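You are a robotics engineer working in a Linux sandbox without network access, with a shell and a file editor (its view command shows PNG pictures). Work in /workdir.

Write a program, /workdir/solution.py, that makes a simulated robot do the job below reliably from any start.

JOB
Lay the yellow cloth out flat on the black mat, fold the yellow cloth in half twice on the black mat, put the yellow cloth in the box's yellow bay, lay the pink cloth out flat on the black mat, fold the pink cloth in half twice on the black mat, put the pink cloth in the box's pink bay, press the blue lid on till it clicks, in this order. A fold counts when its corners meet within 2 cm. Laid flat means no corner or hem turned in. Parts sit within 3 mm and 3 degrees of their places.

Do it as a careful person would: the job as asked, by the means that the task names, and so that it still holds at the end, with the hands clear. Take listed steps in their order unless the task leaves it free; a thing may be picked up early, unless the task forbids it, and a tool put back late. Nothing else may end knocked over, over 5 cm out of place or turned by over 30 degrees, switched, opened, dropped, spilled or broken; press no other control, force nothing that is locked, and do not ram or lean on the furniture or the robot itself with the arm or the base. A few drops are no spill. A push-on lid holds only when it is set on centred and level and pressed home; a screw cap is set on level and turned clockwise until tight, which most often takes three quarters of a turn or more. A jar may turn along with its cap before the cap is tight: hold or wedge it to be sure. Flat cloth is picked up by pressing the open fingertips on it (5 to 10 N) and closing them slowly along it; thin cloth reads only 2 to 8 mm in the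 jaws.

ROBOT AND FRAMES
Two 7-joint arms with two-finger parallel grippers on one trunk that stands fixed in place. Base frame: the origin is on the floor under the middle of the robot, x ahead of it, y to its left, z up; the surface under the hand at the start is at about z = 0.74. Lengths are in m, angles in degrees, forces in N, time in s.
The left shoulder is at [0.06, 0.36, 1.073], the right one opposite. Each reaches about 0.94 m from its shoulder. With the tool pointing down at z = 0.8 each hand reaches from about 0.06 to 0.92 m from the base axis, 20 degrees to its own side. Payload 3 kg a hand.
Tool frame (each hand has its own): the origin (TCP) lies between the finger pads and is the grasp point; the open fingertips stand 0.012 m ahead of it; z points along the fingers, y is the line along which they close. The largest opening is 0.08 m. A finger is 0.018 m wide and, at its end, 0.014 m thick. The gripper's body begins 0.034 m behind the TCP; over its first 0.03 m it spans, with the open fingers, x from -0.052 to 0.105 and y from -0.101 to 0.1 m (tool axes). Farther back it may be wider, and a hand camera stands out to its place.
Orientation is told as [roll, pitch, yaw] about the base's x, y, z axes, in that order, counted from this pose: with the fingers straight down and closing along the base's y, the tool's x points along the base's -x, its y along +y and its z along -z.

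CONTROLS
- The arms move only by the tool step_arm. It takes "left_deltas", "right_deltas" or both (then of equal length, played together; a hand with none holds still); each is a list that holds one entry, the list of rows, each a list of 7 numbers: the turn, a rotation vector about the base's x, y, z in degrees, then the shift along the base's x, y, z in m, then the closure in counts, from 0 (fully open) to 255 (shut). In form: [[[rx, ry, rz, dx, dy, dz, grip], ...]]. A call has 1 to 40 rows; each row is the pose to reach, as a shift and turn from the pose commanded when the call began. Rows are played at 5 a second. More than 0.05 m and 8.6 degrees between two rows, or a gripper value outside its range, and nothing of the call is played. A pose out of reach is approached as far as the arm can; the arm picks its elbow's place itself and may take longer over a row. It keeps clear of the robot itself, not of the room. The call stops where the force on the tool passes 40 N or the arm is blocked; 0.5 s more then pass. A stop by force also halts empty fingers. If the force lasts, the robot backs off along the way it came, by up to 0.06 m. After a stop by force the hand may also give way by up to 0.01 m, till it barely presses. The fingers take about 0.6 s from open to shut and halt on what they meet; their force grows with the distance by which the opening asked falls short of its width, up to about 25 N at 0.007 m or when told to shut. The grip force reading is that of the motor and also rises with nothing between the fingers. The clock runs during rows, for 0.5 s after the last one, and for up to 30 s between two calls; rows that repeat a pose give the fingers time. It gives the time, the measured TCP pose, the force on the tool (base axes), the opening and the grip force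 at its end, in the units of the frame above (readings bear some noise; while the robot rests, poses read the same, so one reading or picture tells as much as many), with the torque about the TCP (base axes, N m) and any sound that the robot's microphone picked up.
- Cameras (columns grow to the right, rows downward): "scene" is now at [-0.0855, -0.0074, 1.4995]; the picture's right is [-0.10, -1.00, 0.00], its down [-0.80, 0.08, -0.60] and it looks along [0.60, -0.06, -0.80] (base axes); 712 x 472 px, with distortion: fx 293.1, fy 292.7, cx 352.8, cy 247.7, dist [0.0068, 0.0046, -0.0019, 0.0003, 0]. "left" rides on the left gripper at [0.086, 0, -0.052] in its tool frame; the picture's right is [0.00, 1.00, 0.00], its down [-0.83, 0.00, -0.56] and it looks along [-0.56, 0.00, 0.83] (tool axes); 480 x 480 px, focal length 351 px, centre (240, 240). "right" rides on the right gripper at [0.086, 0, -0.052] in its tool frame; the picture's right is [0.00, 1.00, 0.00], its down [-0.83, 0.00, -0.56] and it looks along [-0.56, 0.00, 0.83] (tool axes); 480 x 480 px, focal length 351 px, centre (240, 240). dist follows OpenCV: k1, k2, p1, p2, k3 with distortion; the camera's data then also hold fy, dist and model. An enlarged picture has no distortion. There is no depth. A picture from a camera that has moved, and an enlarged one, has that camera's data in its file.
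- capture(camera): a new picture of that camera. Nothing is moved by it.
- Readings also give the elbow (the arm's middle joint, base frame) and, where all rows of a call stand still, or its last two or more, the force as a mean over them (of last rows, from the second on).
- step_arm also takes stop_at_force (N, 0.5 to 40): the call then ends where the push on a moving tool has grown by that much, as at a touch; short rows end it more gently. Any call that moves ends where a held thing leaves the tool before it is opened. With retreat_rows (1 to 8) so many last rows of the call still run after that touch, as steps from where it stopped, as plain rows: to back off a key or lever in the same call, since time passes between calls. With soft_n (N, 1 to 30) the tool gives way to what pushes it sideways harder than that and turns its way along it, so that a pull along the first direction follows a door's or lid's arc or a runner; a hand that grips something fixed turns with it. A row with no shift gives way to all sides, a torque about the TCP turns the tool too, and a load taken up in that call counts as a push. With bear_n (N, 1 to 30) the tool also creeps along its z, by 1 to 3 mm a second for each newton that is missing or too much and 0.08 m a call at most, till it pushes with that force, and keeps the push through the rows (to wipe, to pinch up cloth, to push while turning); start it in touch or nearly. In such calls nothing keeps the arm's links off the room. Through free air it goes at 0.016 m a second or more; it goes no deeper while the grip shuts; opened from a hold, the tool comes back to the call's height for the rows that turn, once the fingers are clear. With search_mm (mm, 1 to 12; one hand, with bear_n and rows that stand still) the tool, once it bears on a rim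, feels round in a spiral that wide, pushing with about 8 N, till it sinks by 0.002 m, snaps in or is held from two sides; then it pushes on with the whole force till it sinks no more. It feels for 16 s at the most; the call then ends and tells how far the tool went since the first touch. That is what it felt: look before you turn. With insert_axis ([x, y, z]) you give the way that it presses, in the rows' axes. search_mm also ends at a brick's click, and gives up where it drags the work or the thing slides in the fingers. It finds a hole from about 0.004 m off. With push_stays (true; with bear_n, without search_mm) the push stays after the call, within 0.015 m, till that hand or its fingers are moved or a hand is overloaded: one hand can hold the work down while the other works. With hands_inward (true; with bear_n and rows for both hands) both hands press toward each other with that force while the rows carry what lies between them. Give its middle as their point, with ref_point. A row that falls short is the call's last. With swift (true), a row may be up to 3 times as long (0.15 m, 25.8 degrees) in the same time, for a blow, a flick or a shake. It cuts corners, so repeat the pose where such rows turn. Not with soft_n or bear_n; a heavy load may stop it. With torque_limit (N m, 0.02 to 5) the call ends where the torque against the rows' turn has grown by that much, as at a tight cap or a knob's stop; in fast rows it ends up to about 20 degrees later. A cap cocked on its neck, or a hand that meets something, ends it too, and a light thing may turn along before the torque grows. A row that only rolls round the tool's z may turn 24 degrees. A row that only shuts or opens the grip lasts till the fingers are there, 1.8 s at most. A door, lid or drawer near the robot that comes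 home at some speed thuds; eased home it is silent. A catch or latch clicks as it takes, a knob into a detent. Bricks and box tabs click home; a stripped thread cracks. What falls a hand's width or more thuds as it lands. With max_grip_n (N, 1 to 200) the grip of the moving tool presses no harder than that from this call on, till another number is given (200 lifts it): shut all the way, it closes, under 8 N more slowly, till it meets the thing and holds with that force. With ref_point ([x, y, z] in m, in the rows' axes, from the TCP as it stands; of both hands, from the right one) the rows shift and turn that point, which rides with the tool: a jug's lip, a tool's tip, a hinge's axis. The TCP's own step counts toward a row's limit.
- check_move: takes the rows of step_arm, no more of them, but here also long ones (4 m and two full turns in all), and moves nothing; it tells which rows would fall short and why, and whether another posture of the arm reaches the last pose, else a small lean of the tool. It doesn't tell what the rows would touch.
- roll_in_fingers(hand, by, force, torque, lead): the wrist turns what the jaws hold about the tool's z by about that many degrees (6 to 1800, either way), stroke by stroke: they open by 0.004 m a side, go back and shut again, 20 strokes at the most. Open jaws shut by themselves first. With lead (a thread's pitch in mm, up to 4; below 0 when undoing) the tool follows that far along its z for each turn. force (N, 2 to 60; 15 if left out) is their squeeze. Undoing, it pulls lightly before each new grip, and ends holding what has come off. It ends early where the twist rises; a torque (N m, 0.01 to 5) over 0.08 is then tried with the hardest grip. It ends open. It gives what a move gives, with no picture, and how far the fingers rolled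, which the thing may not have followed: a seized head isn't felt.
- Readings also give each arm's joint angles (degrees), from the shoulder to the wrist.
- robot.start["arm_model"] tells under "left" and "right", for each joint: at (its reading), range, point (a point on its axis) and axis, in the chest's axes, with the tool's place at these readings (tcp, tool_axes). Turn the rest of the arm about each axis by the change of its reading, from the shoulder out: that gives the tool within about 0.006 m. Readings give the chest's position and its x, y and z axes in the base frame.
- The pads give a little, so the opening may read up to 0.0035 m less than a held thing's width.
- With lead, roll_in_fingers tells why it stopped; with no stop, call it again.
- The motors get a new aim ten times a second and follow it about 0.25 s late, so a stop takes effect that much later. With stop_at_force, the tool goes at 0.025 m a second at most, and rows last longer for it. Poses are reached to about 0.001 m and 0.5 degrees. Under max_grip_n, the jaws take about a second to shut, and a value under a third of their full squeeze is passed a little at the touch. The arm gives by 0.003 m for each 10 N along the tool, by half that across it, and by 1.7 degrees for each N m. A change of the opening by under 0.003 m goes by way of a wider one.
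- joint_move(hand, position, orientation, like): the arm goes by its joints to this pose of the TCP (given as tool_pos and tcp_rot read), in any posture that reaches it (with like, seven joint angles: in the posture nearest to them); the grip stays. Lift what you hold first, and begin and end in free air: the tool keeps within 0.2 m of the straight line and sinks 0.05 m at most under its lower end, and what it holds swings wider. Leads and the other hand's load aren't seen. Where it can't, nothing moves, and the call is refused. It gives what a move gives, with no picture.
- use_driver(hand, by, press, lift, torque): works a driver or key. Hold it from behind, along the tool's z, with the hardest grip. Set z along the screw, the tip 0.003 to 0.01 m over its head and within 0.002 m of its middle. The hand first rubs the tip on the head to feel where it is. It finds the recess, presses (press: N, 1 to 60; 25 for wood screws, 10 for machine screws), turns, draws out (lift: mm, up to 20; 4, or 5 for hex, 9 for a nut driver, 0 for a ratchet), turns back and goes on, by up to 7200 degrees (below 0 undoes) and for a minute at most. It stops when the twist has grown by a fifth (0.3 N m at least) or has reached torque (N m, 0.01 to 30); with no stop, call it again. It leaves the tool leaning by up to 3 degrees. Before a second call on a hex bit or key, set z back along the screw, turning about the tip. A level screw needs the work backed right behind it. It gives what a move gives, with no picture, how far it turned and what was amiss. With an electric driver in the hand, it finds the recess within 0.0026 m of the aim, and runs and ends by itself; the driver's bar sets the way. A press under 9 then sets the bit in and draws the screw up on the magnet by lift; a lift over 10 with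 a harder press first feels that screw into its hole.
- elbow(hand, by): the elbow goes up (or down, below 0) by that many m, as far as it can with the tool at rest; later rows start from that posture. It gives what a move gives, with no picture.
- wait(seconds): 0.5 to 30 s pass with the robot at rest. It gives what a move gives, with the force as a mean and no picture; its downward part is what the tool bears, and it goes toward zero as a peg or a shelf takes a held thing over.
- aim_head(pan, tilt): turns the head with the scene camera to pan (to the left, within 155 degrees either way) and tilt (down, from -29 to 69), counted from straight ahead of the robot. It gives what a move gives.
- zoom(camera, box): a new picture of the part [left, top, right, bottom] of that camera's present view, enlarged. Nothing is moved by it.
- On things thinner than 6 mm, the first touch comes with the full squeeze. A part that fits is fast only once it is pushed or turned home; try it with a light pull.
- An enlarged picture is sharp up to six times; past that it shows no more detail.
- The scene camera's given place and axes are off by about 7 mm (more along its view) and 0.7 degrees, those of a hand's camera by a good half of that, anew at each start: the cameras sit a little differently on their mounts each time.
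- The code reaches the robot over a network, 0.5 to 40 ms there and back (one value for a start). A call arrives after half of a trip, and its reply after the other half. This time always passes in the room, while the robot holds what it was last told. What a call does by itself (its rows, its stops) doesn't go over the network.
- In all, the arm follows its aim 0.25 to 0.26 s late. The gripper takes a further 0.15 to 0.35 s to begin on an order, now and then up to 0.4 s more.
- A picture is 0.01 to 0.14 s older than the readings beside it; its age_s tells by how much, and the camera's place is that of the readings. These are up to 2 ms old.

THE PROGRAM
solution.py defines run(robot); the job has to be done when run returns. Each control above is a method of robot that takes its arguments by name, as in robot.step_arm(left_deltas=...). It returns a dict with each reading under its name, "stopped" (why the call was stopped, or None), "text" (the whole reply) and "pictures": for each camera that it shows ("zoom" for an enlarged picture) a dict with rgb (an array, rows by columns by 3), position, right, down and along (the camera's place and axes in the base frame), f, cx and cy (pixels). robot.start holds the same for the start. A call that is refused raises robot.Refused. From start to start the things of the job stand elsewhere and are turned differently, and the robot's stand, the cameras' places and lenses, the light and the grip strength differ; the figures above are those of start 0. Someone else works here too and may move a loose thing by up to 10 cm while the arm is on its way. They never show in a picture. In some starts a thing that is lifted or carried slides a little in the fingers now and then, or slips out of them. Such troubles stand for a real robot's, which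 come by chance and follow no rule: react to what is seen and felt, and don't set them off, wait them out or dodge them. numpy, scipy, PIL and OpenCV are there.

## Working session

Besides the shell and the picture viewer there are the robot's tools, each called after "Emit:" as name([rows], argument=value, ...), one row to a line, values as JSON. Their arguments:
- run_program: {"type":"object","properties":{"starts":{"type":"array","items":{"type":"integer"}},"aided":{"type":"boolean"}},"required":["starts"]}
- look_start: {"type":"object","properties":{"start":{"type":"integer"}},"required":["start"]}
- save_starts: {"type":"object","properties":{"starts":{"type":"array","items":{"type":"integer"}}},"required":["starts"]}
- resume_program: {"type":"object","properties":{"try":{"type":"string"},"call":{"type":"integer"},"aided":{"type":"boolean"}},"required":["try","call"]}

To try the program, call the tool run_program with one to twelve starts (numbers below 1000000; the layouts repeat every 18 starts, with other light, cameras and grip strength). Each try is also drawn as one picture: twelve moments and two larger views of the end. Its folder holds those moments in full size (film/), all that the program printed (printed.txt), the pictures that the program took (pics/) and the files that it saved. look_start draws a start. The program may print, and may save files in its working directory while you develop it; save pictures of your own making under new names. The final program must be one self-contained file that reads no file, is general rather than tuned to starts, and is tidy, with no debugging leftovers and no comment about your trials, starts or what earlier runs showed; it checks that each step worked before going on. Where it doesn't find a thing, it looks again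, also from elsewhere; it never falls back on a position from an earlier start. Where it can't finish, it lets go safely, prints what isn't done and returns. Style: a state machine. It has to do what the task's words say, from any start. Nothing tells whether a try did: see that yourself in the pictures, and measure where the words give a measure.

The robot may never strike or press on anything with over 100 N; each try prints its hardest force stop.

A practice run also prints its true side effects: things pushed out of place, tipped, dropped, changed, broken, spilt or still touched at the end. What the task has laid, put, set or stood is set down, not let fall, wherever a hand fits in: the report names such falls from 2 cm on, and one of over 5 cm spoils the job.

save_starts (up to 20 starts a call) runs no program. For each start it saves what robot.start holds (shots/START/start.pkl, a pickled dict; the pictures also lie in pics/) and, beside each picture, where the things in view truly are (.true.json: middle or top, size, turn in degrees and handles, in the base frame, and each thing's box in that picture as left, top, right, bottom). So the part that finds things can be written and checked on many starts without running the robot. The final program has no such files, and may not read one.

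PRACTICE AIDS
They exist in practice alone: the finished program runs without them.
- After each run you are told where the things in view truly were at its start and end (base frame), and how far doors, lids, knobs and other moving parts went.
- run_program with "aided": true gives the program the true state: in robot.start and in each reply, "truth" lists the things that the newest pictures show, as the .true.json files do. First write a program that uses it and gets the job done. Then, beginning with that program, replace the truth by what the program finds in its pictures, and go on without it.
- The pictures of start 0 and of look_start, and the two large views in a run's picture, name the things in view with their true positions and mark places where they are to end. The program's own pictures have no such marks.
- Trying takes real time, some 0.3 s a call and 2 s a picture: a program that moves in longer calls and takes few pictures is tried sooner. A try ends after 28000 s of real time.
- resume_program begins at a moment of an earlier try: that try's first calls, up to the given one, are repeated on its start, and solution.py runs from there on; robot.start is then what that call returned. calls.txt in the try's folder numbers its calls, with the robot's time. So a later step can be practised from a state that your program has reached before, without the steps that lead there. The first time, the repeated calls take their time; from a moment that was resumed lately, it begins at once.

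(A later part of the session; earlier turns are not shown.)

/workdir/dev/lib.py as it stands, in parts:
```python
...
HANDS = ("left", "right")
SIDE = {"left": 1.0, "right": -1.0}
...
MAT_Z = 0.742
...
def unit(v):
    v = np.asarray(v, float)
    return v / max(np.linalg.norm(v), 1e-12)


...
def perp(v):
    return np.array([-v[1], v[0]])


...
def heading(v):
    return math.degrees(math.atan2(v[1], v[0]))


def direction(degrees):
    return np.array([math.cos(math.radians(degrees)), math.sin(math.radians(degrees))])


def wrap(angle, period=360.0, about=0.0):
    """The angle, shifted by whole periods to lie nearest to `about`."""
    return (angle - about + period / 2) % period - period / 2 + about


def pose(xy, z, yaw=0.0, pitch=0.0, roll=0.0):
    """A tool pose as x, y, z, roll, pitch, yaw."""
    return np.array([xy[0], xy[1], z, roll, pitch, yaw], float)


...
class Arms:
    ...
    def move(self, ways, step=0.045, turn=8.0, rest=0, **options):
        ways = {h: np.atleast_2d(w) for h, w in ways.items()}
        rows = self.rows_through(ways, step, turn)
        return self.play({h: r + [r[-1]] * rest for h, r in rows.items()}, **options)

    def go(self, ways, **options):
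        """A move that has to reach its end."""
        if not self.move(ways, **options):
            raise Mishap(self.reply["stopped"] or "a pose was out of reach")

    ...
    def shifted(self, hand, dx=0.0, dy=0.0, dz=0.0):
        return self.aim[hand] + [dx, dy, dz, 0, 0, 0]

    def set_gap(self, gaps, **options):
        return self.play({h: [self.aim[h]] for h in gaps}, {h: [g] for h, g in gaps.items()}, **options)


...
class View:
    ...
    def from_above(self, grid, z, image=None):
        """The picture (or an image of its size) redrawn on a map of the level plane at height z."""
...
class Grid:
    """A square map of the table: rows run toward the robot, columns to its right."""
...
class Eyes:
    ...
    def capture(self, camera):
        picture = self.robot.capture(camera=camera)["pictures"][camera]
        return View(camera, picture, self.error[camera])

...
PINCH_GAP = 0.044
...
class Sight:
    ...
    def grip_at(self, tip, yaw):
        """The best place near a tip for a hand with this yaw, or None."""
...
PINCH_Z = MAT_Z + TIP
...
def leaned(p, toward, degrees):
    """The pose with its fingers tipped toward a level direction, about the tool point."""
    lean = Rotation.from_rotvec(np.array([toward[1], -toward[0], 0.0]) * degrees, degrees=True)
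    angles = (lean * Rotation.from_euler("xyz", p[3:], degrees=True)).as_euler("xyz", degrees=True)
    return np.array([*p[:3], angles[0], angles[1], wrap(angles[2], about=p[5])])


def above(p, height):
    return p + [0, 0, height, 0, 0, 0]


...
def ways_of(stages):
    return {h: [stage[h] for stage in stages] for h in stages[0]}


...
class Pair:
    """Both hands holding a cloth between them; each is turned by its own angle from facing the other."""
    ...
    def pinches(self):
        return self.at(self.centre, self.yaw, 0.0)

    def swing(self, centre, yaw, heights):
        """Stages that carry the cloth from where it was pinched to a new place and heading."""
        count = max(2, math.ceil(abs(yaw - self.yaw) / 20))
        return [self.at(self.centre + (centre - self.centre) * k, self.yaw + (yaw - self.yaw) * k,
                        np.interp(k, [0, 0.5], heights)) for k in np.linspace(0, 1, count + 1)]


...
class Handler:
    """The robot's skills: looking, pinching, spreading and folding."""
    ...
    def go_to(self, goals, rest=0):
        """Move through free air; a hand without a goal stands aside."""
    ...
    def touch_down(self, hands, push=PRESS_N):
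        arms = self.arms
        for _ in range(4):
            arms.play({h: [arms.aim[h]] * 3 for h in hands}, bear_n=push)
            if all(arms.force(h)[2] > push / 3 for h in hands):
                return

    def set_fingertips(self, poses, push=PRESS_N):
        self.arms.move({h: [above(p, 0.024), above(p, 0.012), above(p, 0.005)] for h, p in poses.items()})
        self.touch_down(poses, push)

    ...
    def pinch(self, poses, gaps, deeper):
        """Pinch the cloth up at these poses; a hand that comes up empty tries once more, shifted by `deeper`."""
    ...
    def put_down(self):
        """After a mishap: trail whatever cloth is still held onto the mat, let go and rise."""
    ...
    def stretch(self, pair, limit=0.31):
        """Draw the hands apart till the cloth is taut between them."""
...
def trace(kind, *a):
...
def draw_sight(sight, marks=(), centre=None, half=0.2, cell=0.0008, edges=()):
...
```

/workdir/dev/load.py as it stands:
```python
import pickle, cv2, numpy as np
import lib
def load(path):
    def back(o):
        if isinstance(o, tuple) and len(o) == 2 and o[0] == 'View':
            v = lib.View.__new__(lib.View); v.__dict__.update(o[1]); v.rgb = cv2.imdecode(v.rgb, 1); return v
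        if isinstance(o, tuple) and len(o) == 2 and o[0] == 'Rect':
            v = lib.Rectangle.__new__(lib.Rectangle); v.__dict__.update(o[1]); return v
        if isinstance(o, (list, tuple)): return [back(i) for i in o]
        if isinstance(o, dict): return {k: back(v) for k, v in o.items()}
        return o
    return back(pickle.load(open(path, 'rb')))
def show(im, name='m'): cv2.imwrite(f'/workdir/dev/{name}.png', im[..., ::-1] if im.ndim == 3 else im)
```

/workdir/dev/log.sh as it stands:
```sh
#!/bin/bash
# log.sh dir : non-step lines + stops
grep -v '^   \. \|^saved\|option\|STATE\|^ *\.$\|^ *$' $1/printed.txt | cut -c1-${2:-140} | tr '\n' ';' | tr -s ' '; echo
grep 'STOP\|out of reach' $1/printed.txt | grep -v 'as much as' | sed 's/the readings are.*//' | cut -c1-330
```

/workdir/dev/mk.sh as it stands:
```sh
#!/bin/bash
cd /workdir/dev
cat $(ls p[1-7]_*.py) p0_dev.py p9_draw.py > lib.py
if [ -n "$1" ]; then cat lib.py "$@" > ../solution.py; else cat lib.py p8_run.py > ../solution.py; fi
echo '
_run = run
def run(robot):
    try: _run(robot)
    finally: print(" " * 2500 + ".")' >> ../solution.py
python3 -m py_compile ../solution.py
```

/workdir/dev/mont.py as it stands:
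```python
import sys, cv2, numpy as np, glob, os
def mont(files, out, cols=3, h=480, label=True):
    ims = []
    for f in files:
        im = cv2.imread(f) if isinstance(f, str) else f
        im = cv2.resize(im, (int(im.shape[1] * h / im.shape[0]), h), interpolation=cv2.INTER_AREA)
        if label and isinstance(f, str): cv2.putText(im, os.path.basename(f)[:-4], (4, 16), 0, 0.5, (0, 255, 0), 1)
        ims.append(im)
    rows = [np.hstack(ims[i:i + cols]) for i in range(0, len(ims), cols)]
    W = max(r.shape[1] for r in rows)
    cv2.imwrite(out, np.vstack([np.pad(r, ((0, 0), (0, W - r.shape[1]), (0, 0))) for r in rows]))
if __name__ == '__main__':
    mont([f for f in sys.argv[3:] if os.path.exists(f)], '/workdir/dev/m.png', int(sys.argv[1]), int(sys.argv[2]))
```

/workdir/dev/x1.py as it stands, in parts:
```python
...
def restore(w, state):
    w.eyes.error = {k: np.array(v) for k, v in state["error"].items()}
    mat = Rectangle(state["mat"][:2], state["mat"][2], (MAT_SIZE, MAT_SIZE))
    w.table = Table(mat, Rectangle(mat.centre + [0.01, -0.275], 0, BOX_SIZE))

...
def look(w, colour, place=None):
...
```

```bash
cd /workdir/dev; cat > xt.py <<'E'
STATE = {'error': {'scene': [0.00363, -0.00203, -0.00473, 0.00492, -0.01028, -0.00313], 'left': [0.00041, 0.00279, 0.00433, -0.00357, -0.00256, 0.0067], 'right': [-0.00196, 0.0035, -0.00182, -0.00126, 0.0037, -0.00985]}, 'mat': [0.544, 0.0705, 0.31]}
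_W = [0]
def own(w, h, n=""):
    _W[0] += 1
    cv2.imwrite("w_%02d%s.jpg" % (_W[0], n), w.eyes.capture(h).rgb[..., ::-1])
def quick(w, colour):
    """look without enlargements"""
    keep = w.eyes.sharpen; w.eyes.sharpen = lambda whole, mask: whole
    try: return look(w, colour)
    finally: w.eyes.sharpen = keep
E
cat > e21.py <<'E'
def landing(w, s, way, back, lean, slide, pics):
    arms, table = w.arms, w.table
    cs = s.corners
    a, b = (cs[0], cs[3]) if way > 0 else (cs[1], cs[2])
    yaw = wrap(heading(a.xy - b.xy) - 90)
    pair = Pair({"left": s.grip_at(a, yaw - 90), "right": s.grip_at(b, yaw + 90)})
    forward = way * direction(table.mat.yaw)
    print("VARIANT", way, back, lean, slide)
    w.pinch(pair.pinches(), {h: PINCH_GAP for h in HANDS}, {h: 0.01 * unit(s.centre - pair.grips[h].xy) for h in HANDS})
    pair.span -= 0.003
    arms.go(ways_of(pair.swing(table.mat.centre - 0.19 * forward, table.mat.yaw, (0.1, 0.27))))
    w.stretch(pair)
    middle = table.mat.centre
    end = middle + forward * 0.07
    def at(x, z, l):
        return {h: leaned(p, forward, l) for h, p in pair.at(middle + forward * x, table.mat.yaw, z).items()}
    arms.go(ways_of([at(-0.185, 0.245, 0), at(0.08, 0.04, lean)]), rest=1)
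    if pics: own(w, "left", "a")
    arms.go(ways_of([at(0.08, 0.025, lean)]), rest=1)
    if pics: own(w, "left", "b")
    arms.go(ways_of([at(0.08 - back, 0.008, lean), at(0.08 - back, 0.005, 0)]), step=0.015)
    if pics: own(w, "left", "c")
    w.touch_down(HANDS, 4)
    line = unit(arms.aim["left"][:2] - arms.aim["right"][:2])
    arms.set_gap({h: PINCH_GAP + 0.004 for h in HANDS}, bear_n=4)
    if pics: own(w, "left", "d")
    w.touch_down(HANDS, 4)
    arms.move({h: arms.shifted(h, *(forward * slide + SIDE[h] * line * 0.004)) for h in HANDS}, step=0.008, bear_n=3)
    if pics: own(w, "left", "e")
    arms.move({h: [arms.shifted(h, dz=0.015), arms.shifted(h, dz=0.08)] for h in HANDS})

def run(robot):
    w = Handler(robot); restore(w, STATE)
    s = quick(w, "pink"); way = -1
    for back, lean, slide in ((0.03, 0, 0.045), (0.0, 18, 0.02), (0.02, 18, 0.035), (0.03, 0, 0.045), (0.0, 18, 0.02), (0.02, 18, 0.035)):
        try: landing(w, s, way, back, lean, slide, _W[0] < 15)
        except Mishap as e: print("MISHAP", e); w.put_down()
        s = quick(w, "pink"); trace("img", "sight", draw_sight(s, centre=w.table.mat.centre)); way = -way
E
./mk.sh x1.py xt.py e21.py
```

```text
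(no output)
```

Emit:
resume_program(try="024_start1", call=121)

```text
start 1: the program ran to its end; ended at 308 s after 84 calls; force stops 3, the hardest at 40 N; side effects: none; picture: runs/025_start1/film.png
truly, at the start (base frame, m): yellow cloth middle [0.449, 0.402, 0.761]; black mat top [0.545, 0.07, 0.742], turned -90.0 degrees; box's yellow bay top [0.467, -0.205, 0.744], turned -90.0 degrees; pink cloth middle [0.72, 0.404, 0.755]; box's pink bay top [0.642, -0.205, 0.744], turned -90.0 degrees; blue lid middle [0.555, -0.412, 0.757], turned -93.0 degrees; grey wipe box middle [0.555, -0.205, 0.76], turned -90.0 degrees; folded work t-shirt middle [0.575, 0.728, 0.769], turned -89.0 degrees; folded work t-shirt middle [0.571, 0.718, 0.749], turned -91.0 degrees
truly, at the end (base frame, m): yellow cloth middle [0.449, 0.402, 0.761]; black mat top [0.545, 0.07, 0.742], turned -90.0 degrees; box's yellow bay top [0.467, -0.205, 0.744], turned -90.0 degrees; pink cloth middle [0.556, 0.026, 0.759]; box's pink bay top [0.642, -0.205, 0.744], turned -90.0 degrees; blue lid middle [0.555, -0.412, 0.757], turned -93.0 degrees; grey wipe box middle [0.555, -0.205, 0.76], turned -90.0 degrees
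                                                                                                                                                                                                                                                                                                                                                                                                                                                                                                                                                                                                                                                                                                                                                                                                                                                                                                                                                                                                                                                                                                                                                                                                                                                                                                                                                                                                                                                                                                                                                                                                                                                                                                                                                                                                                                                                                                                                                                                                                                                                                                                                                                                                                                                                                                                                                                                                                                                                                                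                                                                                                  .
```

```bash
cd /workdir/dev; ./log.sh ../runs/025_start1 100; python3 mont.py 5 360 ../runs/025_start1/w_*.jpg ../runs/025_start1/*_sight.jpg
```

```text
 area 0.0489 [0.228 0.255] 12 fill 0.844 [5, 41, 10, 3] [0.55, 0.01, 0.06, 0.73] t 162;VARIANT -1 0.03 0 0.045;widths [0.008, 0.0095];MISHAP stopped in row 3 (right hand): the held thing left the tool; the commanded pose is now the me; area 0.0314 [0.25 0.159] -29 fill 0.792 [41, 59, 70, 31] [0.0, 0.0, 0.0, 0.01] t 193;VARIANT 1 0.0 18 0.02;widths [0.0027, 0.0052];MISHAP stopped in row 3 (left hand): the arm was blocked (hand on the other arm); the commanded pose; area 0.0265 [0.236 0.163] 25 fill 0.689 [6, 116, 47, 4] [0.38, 0.2, 0.2, 0.53] t 219;VARIANT -1 0.02 18 0.035;MISHAP stopped in row 11 (left hand): the arm was blocked (arm near the other arm); the commanded po; area 0.0266 [0.236 0.164] 25 fill 0.688 [6, 101, 46, 4] [0.38, 0.01, 0.09, 0.35] t 229;VARIANT 1 0.03 0 0.045;widths [0.0097, 0.0112];span 0.2337; area 0.0504 [0.215 0.256] -1 fill 0.915 [17, 36, 14, 3] [0.13, 0.01, 0.2, 0.02] t 263;VARIANT -1 0.0 18 0.02;widths [0.0, 0.0033];MISHAP stopped in row 1 (left hand): the held thing left the tool; the commanded pose is now the mea; area 0.0485 [0.208 0.258] 0 fill 0.903 [13, 40, 15, 3] [0.16, 0.02, 0.02, 0.14] t 283;VARIANT 1 0.02 18 0.035;widths [0.0031, 0.0086];MISHAP stopped in row 4 (right hand): the held thing left the tool; the commanded pose is now the me; area 0.0193 [0.118 0.241] 30 fill 0.676 [40, 25, 34, 31] [0.53, 0.0, 0.01, 0.0] t 308;
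   . t=176.5 r214 L [0.47, 0.161, 0.799] [0, 0, -88] F[-1, -2, 3] w0.0027 g16 R [0.479, -0.054, 0.8] [0, 0, 92] F[-2, 1, 1] w0.0003 g32  STOP:stopped in row 3 (right hand): the held thing left the tool; the commanded pose is now the measured one
   . t=207.7 r261 L [0.67, 0.05, 0.798] [0, 0, -122] F[0, 1, 2] w0.0027 g10 R [0.617, -0.038, 0.8] [0, -1, 58] F[-2, -1, 1] w0.0051 g10  STOP:stopped in row 3 (left hand): the arm was blocked (hand on the other arm); the commanded pose is now the measured one
   . t=223.5 r285 L [0.469, 0.129, 0.872] [-1, 0, -90] F[0, 1, -1] w0.0438 g0 R [0.468, -0.055, 0.87] [0, 0, 91] F[2, -1, -2] w0.0494 g0 {'swift': True} STOP:stopped in row 11 (left hand): the arm was blocked (arm near the other arm); the commanded pose is now the measured one left hand out of reach, approached as far as the arm
   . t=276.5 r362 L [0.5, 0.171, 0.785] [0, 0, -97] F[0, 0, -1] w0.0000 g9 R [0.476, -0.034, 0.756] [0, 0, 83] F[0, 0, 0] w0.0033 g10  STOP:stopped in row 1 (left hand): the held thing left the tool; the commanded pose is now the measured one
   . t=295.1 r385 L [0.616, 0.185, 0.831] [0, 0, -89] F[-4, -1, 2] w0.0031 g10 R [0.619, -0.048, 0.831] [0, 0, 91] F[-3, 0, 3] w0.0003 g0  STOP:stopped in row 4 (right hand): the held thing left the tool; the commanded pose is now the measured one
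```

View /workdir/dev/m.png

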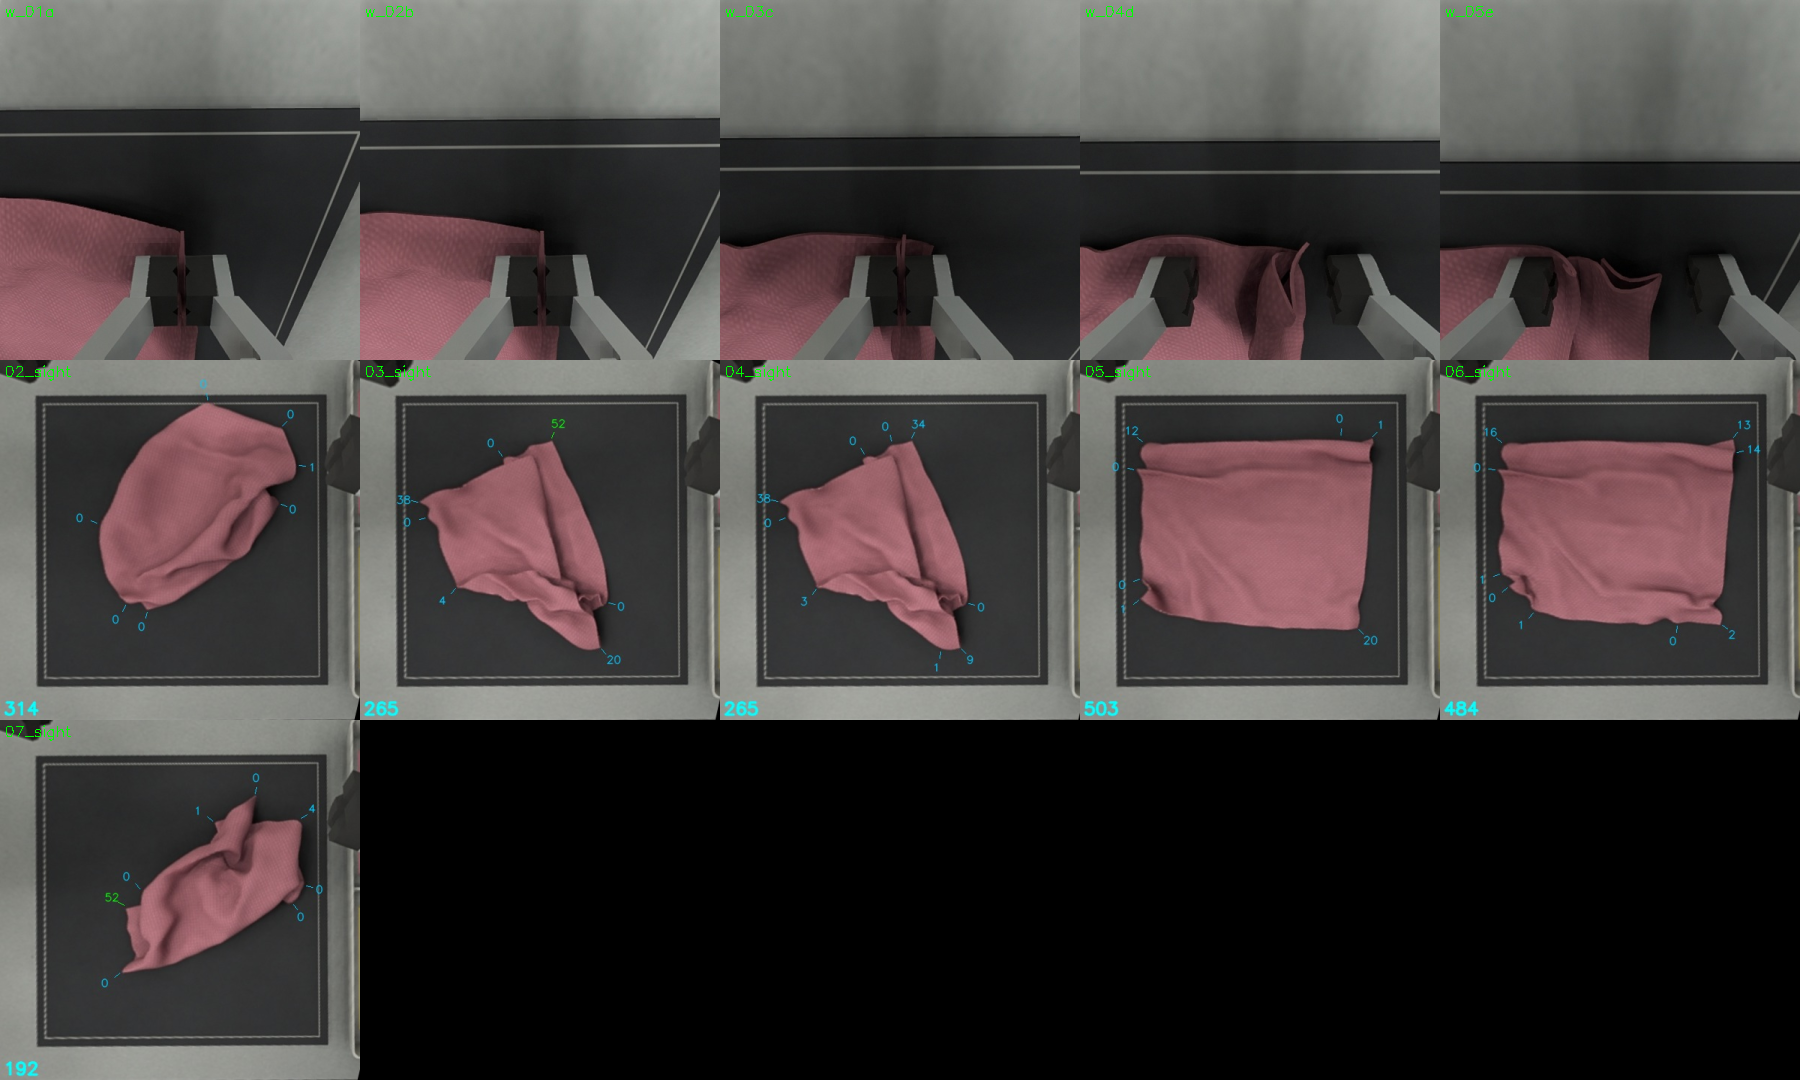

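```bash
cd /workdir/dev; python3 - <<'E'
from load import *
from lib import *
from mont import mont
d=load('../runs/025_start1/01_sight.pkl')
g=Grid(d['mat'].centre,0.18,0.0006)
mont([v.from_above(g,MAT_Z+0.003)[...,::-1].copy() for v in d['views']],'m.png',2,500)
E
sed -n '1,12p' ../runs/025_start1/printed.txt | cut -c1-220
```

```text
   . t=162.3 r193 L [0.566, 0.188, 1.035] [-24, 33, 0] F[-1, 0, 1] w0.0796 g0 R [0.566, -0.048, 1.036] [24, 33, 0] F[1, 0, 0] w0.0801 g0 {'swift': True} 
saved 01_sight real 194
   area 0.0489 [0.228 0.255] 12 fill 0.844 [5, 41, 10, 3] [0.55, 0.01, 0.06, 0.73] t 162
VARIANT -1 0.03 0 0.045
   . t=166.2 r197 L [0.472, 0.167, 0.827] [0, 0, -88] F[0, 1, 0] w0.0488 g0 R [0.48, -0.055, 0.827] [0, 0, 92] F[1, 0, 0] w0.0519 g0 {'swift': True} 
   . t=168.7 r200 L [0.471, 0.165, 0.758] [0, 0, -88] F[-1, 0, 1] w0.0417 g0 R [0.479, -0.057, 0.758] [0, 0, 92] F[0, 0, 1] w0.0439 g0  
   . t=170.5 r203 L [0.471, 0.165, 0.757] [0, 0, -88] F[-2, 2, 6] w0.0443 g1 R [0.48, -0.057, 0.757] [0, 0, 92] F[-1, -1, 5] w0.0442 g0 {'bear_n': 5} 
   . t=175.4 r211 L [0.471, 0.164, 0.759] [0, 0, -88] F[-2, 1, 8] w0.0080 g7 R [0.479, -0.057, 0.757] [0, 0, 92] F[-2, -1, 5] w0.0095 g6 {'bear_n': 5, 'max_grip_n': 9} 
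widths [0.008, 0.0095]
   . t=176.5 r214 L [0.47, 0.161, 0.799] [0, 0, -88] F[-1, -2, 3] w0.0027 g16 R [0.479, -0.054, 0.8] [0, 0, 92] F[-2, 1, 1] w0.0003 g32  STOP:stopped in row 3 (right hand): the held thing left the tool; the commanded pos
MISHAP stopped in row 3 (right hand): the held thing left the tool; the commanded pose is now the measured one
   . t=179.9 r219 L [0.471, 0.163, 0.796] [0, 0, -88] F[0, 0, 0] w0.0027 g17 R [0.452, -0.421, 1.077] [0, 0, 0] F[0, 0, 0] w0.0003 g32  
```

View /workdir/dev/m.png

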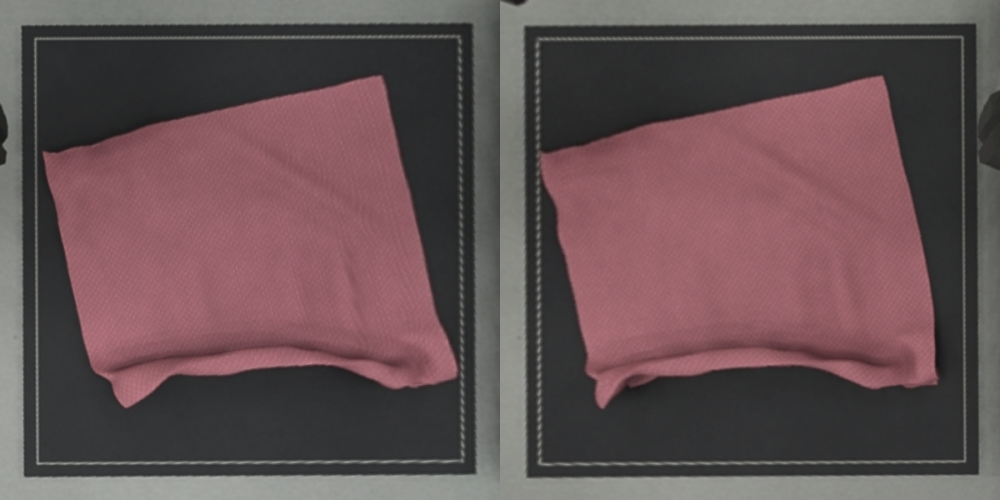

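```bash
cd /workdir/dev; cat > e22.py <<'E'
def slide(w, spots, shifts, yaws, push=3, gap=0.0):
    arms = w.arms
    poses = {h: pose(spots[h], PINCH_Z, yaws[h]) for h in spots}
    arms.gap.update({h: gap for h in spots})
    w.go_to({h: above(p, 0.06) for h, p in poses.items()})
    w.set_fingertips(poses, push)
    arms.move({h: arms.shifted(h, *shifts[h]) for h in spots}, step=0.008, bear_n=push)
    arms.move({h: [arms.shifted(h, dz=0.015), arms.shifted(h, dz=0.06)] for h in spots})

def corner_spot(s, k, inset=0.012):
    cs = [t.xy for t in s.corners]
    return cs[k] + inset * (unit(cs[k - 1] - cs[k]) + unit(cs[(k + 1) % 4] - cs[k]))

def run(robot):
    w = Handler(robot); restore(w, STATE); arms = w.arms
    s = quick(w, "pink")
    for way, (a, b), d in ((1, (0, 3), 0.05), (1, (0, 3), 0.04), (-1, (1, 2), 0.08)):
        spots = {"left": corner_spot(s, a), "right": corner_spot(s, b)}
        line = unit(spots["left"] - spots["right"]); f = -way * perp(line)
        if d == 0.04: 
            spots = {"left": corner_spot(s, a), "right": corner_spot(s, b)}
        slide(w, spots, {h: f * d + SIDE[h] * line * 0.003 for h in HANDS}, {h: heading(line) - 90 - SIDE[h] * 90 for h in HANDS})
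        s = quick(w, "pink"); trace("img", "sight", draw_sight(s, centre=w.table.mat.centre))
E
./mk.sh x1.py xt.py e22.py
```

```text
(no output)
```

Emit:
resume_program(try="024_start1", call=121)

```text
start 1: the program ran to its end; ended at 204 s after 28 calls; force stops 0; side effects: none; picture: runs/026_start1/film.png
truly, at the start (base frame, m): yellow cloth middle [0.449, 0.402, 0.761]; black mat top [0.545, 0.07, 0.742], turned -90.0 degrees; box's yellow bay top [0.467, -0.205, 0.744], turned -90.0 degrees; pink cloth middle [0.72, 0.404, 0.755]; box's pink bay top [0.642, -0.205, 0.744], turned -90.0 degrees; blue lid middle [0.555, -0.412, 0.757], turned -93.0 degrees; grey wipe box middle [0.555, -0.205, 0.76], turned -90.0 degrees; folded work t-shirt middle [0.575, 0.728, 0.769], turned -89.0 degrees; folded work t-shirt middle [0.571, 0.718, 0.749], turned -91.0 degrees
truly, at the end (base frame, m): yellow cloth middle [0.449, 0.402, 0.761]; black mat top [0.545, 0.07, 0.742], turned -90.0 degrees; box's yellow bay top [0.467, -0.205, 0.744], turned -90.0 degrees; pink cloth middle [0.519, 0.115, 0.745]; box's pink bay top [0.642, -0.205, 0.744], turned -90.0 degrees; blue lid middle [0.555, -0.412, 0.757], turned -93.0 degrees; grey wipe box middle [0.555, -0.205, 0.76], turned -90.0 degrees
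                                                                                                                                                                                                                                                                                                                                                                                                                                                                                                                                                                                                                                                                                                                                                                                                                                                                                                                                                                                                                                                                                                                                                                                                                                                                                                                                                                                                                                                                                                                                                                                                                                                                                                                                                                                                                                                                                                                                                                                                                                                                                                                                                                                                                                                                                                                                                                                                                                                                                                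                                                                                                  .
```

```bash
cd /workdir/dev; cut -c1-200 ../runs/026_start1/printed.txt | grep -v saved; python3 mont.py 3 500 ../runs/026_start1/*_sight.jpg
```

```text
   . t=162.3 r1 L [0.566, 0.188, 1.035] [-24, 33, 0] F[-1, 0, 1] w0.0796 g0 R [0.566, -0.048, 1.036] [24, 33, 0] F[1, 0, 0] w0.0801 g0 {'swift': True} 
   area 0.049 [0.228 0.255] 12 fill 0.844 [5, 41, 11, 3] [0.55, 0.02, 0.05, 0.65] t 162
   . t=166.6 r5 L [0.605, 0.207, 0.811] [0, 0, -77] F[0, 1, 0] w0.0497 g0 R [0.656, -0.016, 0.812] [0, 0, 102] F[1, 0, 0] w0.0488 g0 {'swift': True} 
   . t=167.7 r6 L [0.605, 0.204, 0.758] [0, 0, -77] F[-1, 0, 1] w0.0315 g0 R [0.654, -0.017, 0.757] [0, 0, 102] F[0, 0, 0] w0.0338 g0  
   . t=168.8 r9 L [0.604, 0.204, 0.756] [0, 0, -77] F[-3, 1, 6] w0.0175 g2 R [0.654, -0.017, 0.756] [0, 0, 102] F[-1, -1, 4] w0.0171 g2 {'bear_n': 3} 
   . t=170.7 r12 L [0.653, 0.218, 0.756] [0, 0, -77] F[0, 0, 0] w0.0018 g9 R [0.704, -0.01, 0.756] [0, 0, 103] F[0, 0, 1] w0.0000 g0 {'bear_n': 3} 
   . t=172.6 r14 L [0.653, 0.218, 0.815] [0, 0, -77] F[0, 0, 1] w0.0018 g9 R [0.705, -0.009, 0.816] [0, 0, 103] F[0, 0, -1] w0.0000 g0  
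   . t=175.1 r16 L [0.568, 0.187, 1.037] [-25, 33, 0] F[0, 0, 0] w0.0797 g0 R [0.566, -0.048, 1.036] [24, 33, 0] F[0, 0, -1] w0.0800 g0 {'swift': True} 
   area 0.0552 [0.253 0.253] 12 fill 0.863 [4, 41, 11, 11] [0.56, 0.82, 0.19, 0.82] t 175
   . t=179.1 r21 L [0.652, 0.221, 0.815] [0, 0, -78] F[1, 0, 1] w0.0517 g0 R [0.693, 0.014, 0.813] [0, 0, 102] F[0, 0, 0] w0.0473 g0 {'swift': True} 
   . t=181.0 r23 L [0.65, 0.221, 0.76] [0, 0, -78] F[0, 0, 0] w0.0247 g0 R [0.694, 0.014, 0.757] [0, 0, 102] F[0, 0, 0] w0.0201 g0  
   . t=182.3 r25 L [0.65, 0.221, 0.757] [0, 0, -78] F[0, 0, 3] w0.0067 g8 R [0.694, 0.014, 0.756] [0, 0, 102] F[-1, -2, 4] w0.0000 g2 {'bear_n': 3} 
   . t=184.0 r28 L [0.688, 0.233, 0.756] [0, 0, -78] F[-1, 0, 2] w0.0064 g5 R [0.733, 0.02, 0.754] [0, 0, 102] F[1, 0, 0] w0.0000 g0 {'bear_n': 3} 
   . t=185.6 r30 L [0.687, 0.232, 0.815] [0, 0, -78] F[0, 0, -1] w0.0035 g11 R [0.734, 0.02, 0.815] [0, 0, 102] F[0, -1, 0] w0.0000 g0  
   . t=188.7 r32 L [0.565, 0.189, 1.036] [-24, 33, 0] F[0, 0, 0] w0.0797 g0 R [0.567, -0.048, 1.037] [24, 33, 0] F[-1, 0, 0] w0.0798 g0 {'swift': True} 
   area 0.0535 [0.249 0.249] 6 fill 0.862 [6, 28, 9, 22] [0.08, 0.57, 0.23, 0.85] t 189
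   . t=193.3 r37 L [0.501, 0.212, 0.813] [0, 0, -90] F[1, 0, 1] w0.0577 g0 R [0.502, 0.001, 0.816] [0, 0, 90] F[0, 1, 0] w0.0469 g0 {'swift': True} 
   . t=194.4 r38 L [0.501, 0.211, 0.759] [0, 0, -90] F[0, 0, 0] w0.0397 g0 R [0.502, 0.001, 0.76] [0, 0, 90] F[1, 0, -1] w0.0308 g0  
   . t=195.5 r39 L [0.502, 0.211, 0.756] [0, 0, -90] F[1, 0, 2] w0.0219 g0 R [0.502, 0.001, 0.756] [0, 0, 90] F[1, -1, 0] w0.0140 g0 {'bear_n': 3} 
   . t=196.6 r41 L [0.501, 0.211, 0.756] [0, 0, -90] F[-1, 0, 3] w0.0064 g2 R [0.502, 0.001, 0.756] [0, 0, 90] F[-1, -2, 5] w0.0017 g24 {'bear_n': 3} 
   . t=199.4 r46 L [0.422, 0.214, 0.756] [0, 0, -90] F[2, 0, 3] w0.0018 g22 R [0.423, -0.003, 0.756] [0, 0, 90] F[3, 1, 4] w0.0017 g24 {'bear_n': 3} 
   . t=200.5 r48 L [0.421, 0.214, 0.815] [0, 0, -90] F[0, 0, 0] w0.0018 g21 R [0.422, -0.002, 0.815] [0, 0, 90] F[1, 0, -1] w0.0017 g24  
   . t=203.6 r51 L [0.566, 0.189, 1.034] [-25, 33, 0] F[1, 0, 0] w0.0803 g0 R [0.566, -0.046, 1.034] [25, 33, 0] F[0, 0, 0] w0.0798 g0 {'swift': True} 
   area 0.0613 [0.256 0.253] 5 fill 0.947 [8, 10, 6, 6] [0.78, 0.53, 0.4, 0.63] t 204
                                                                                                                                                                                                        
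```

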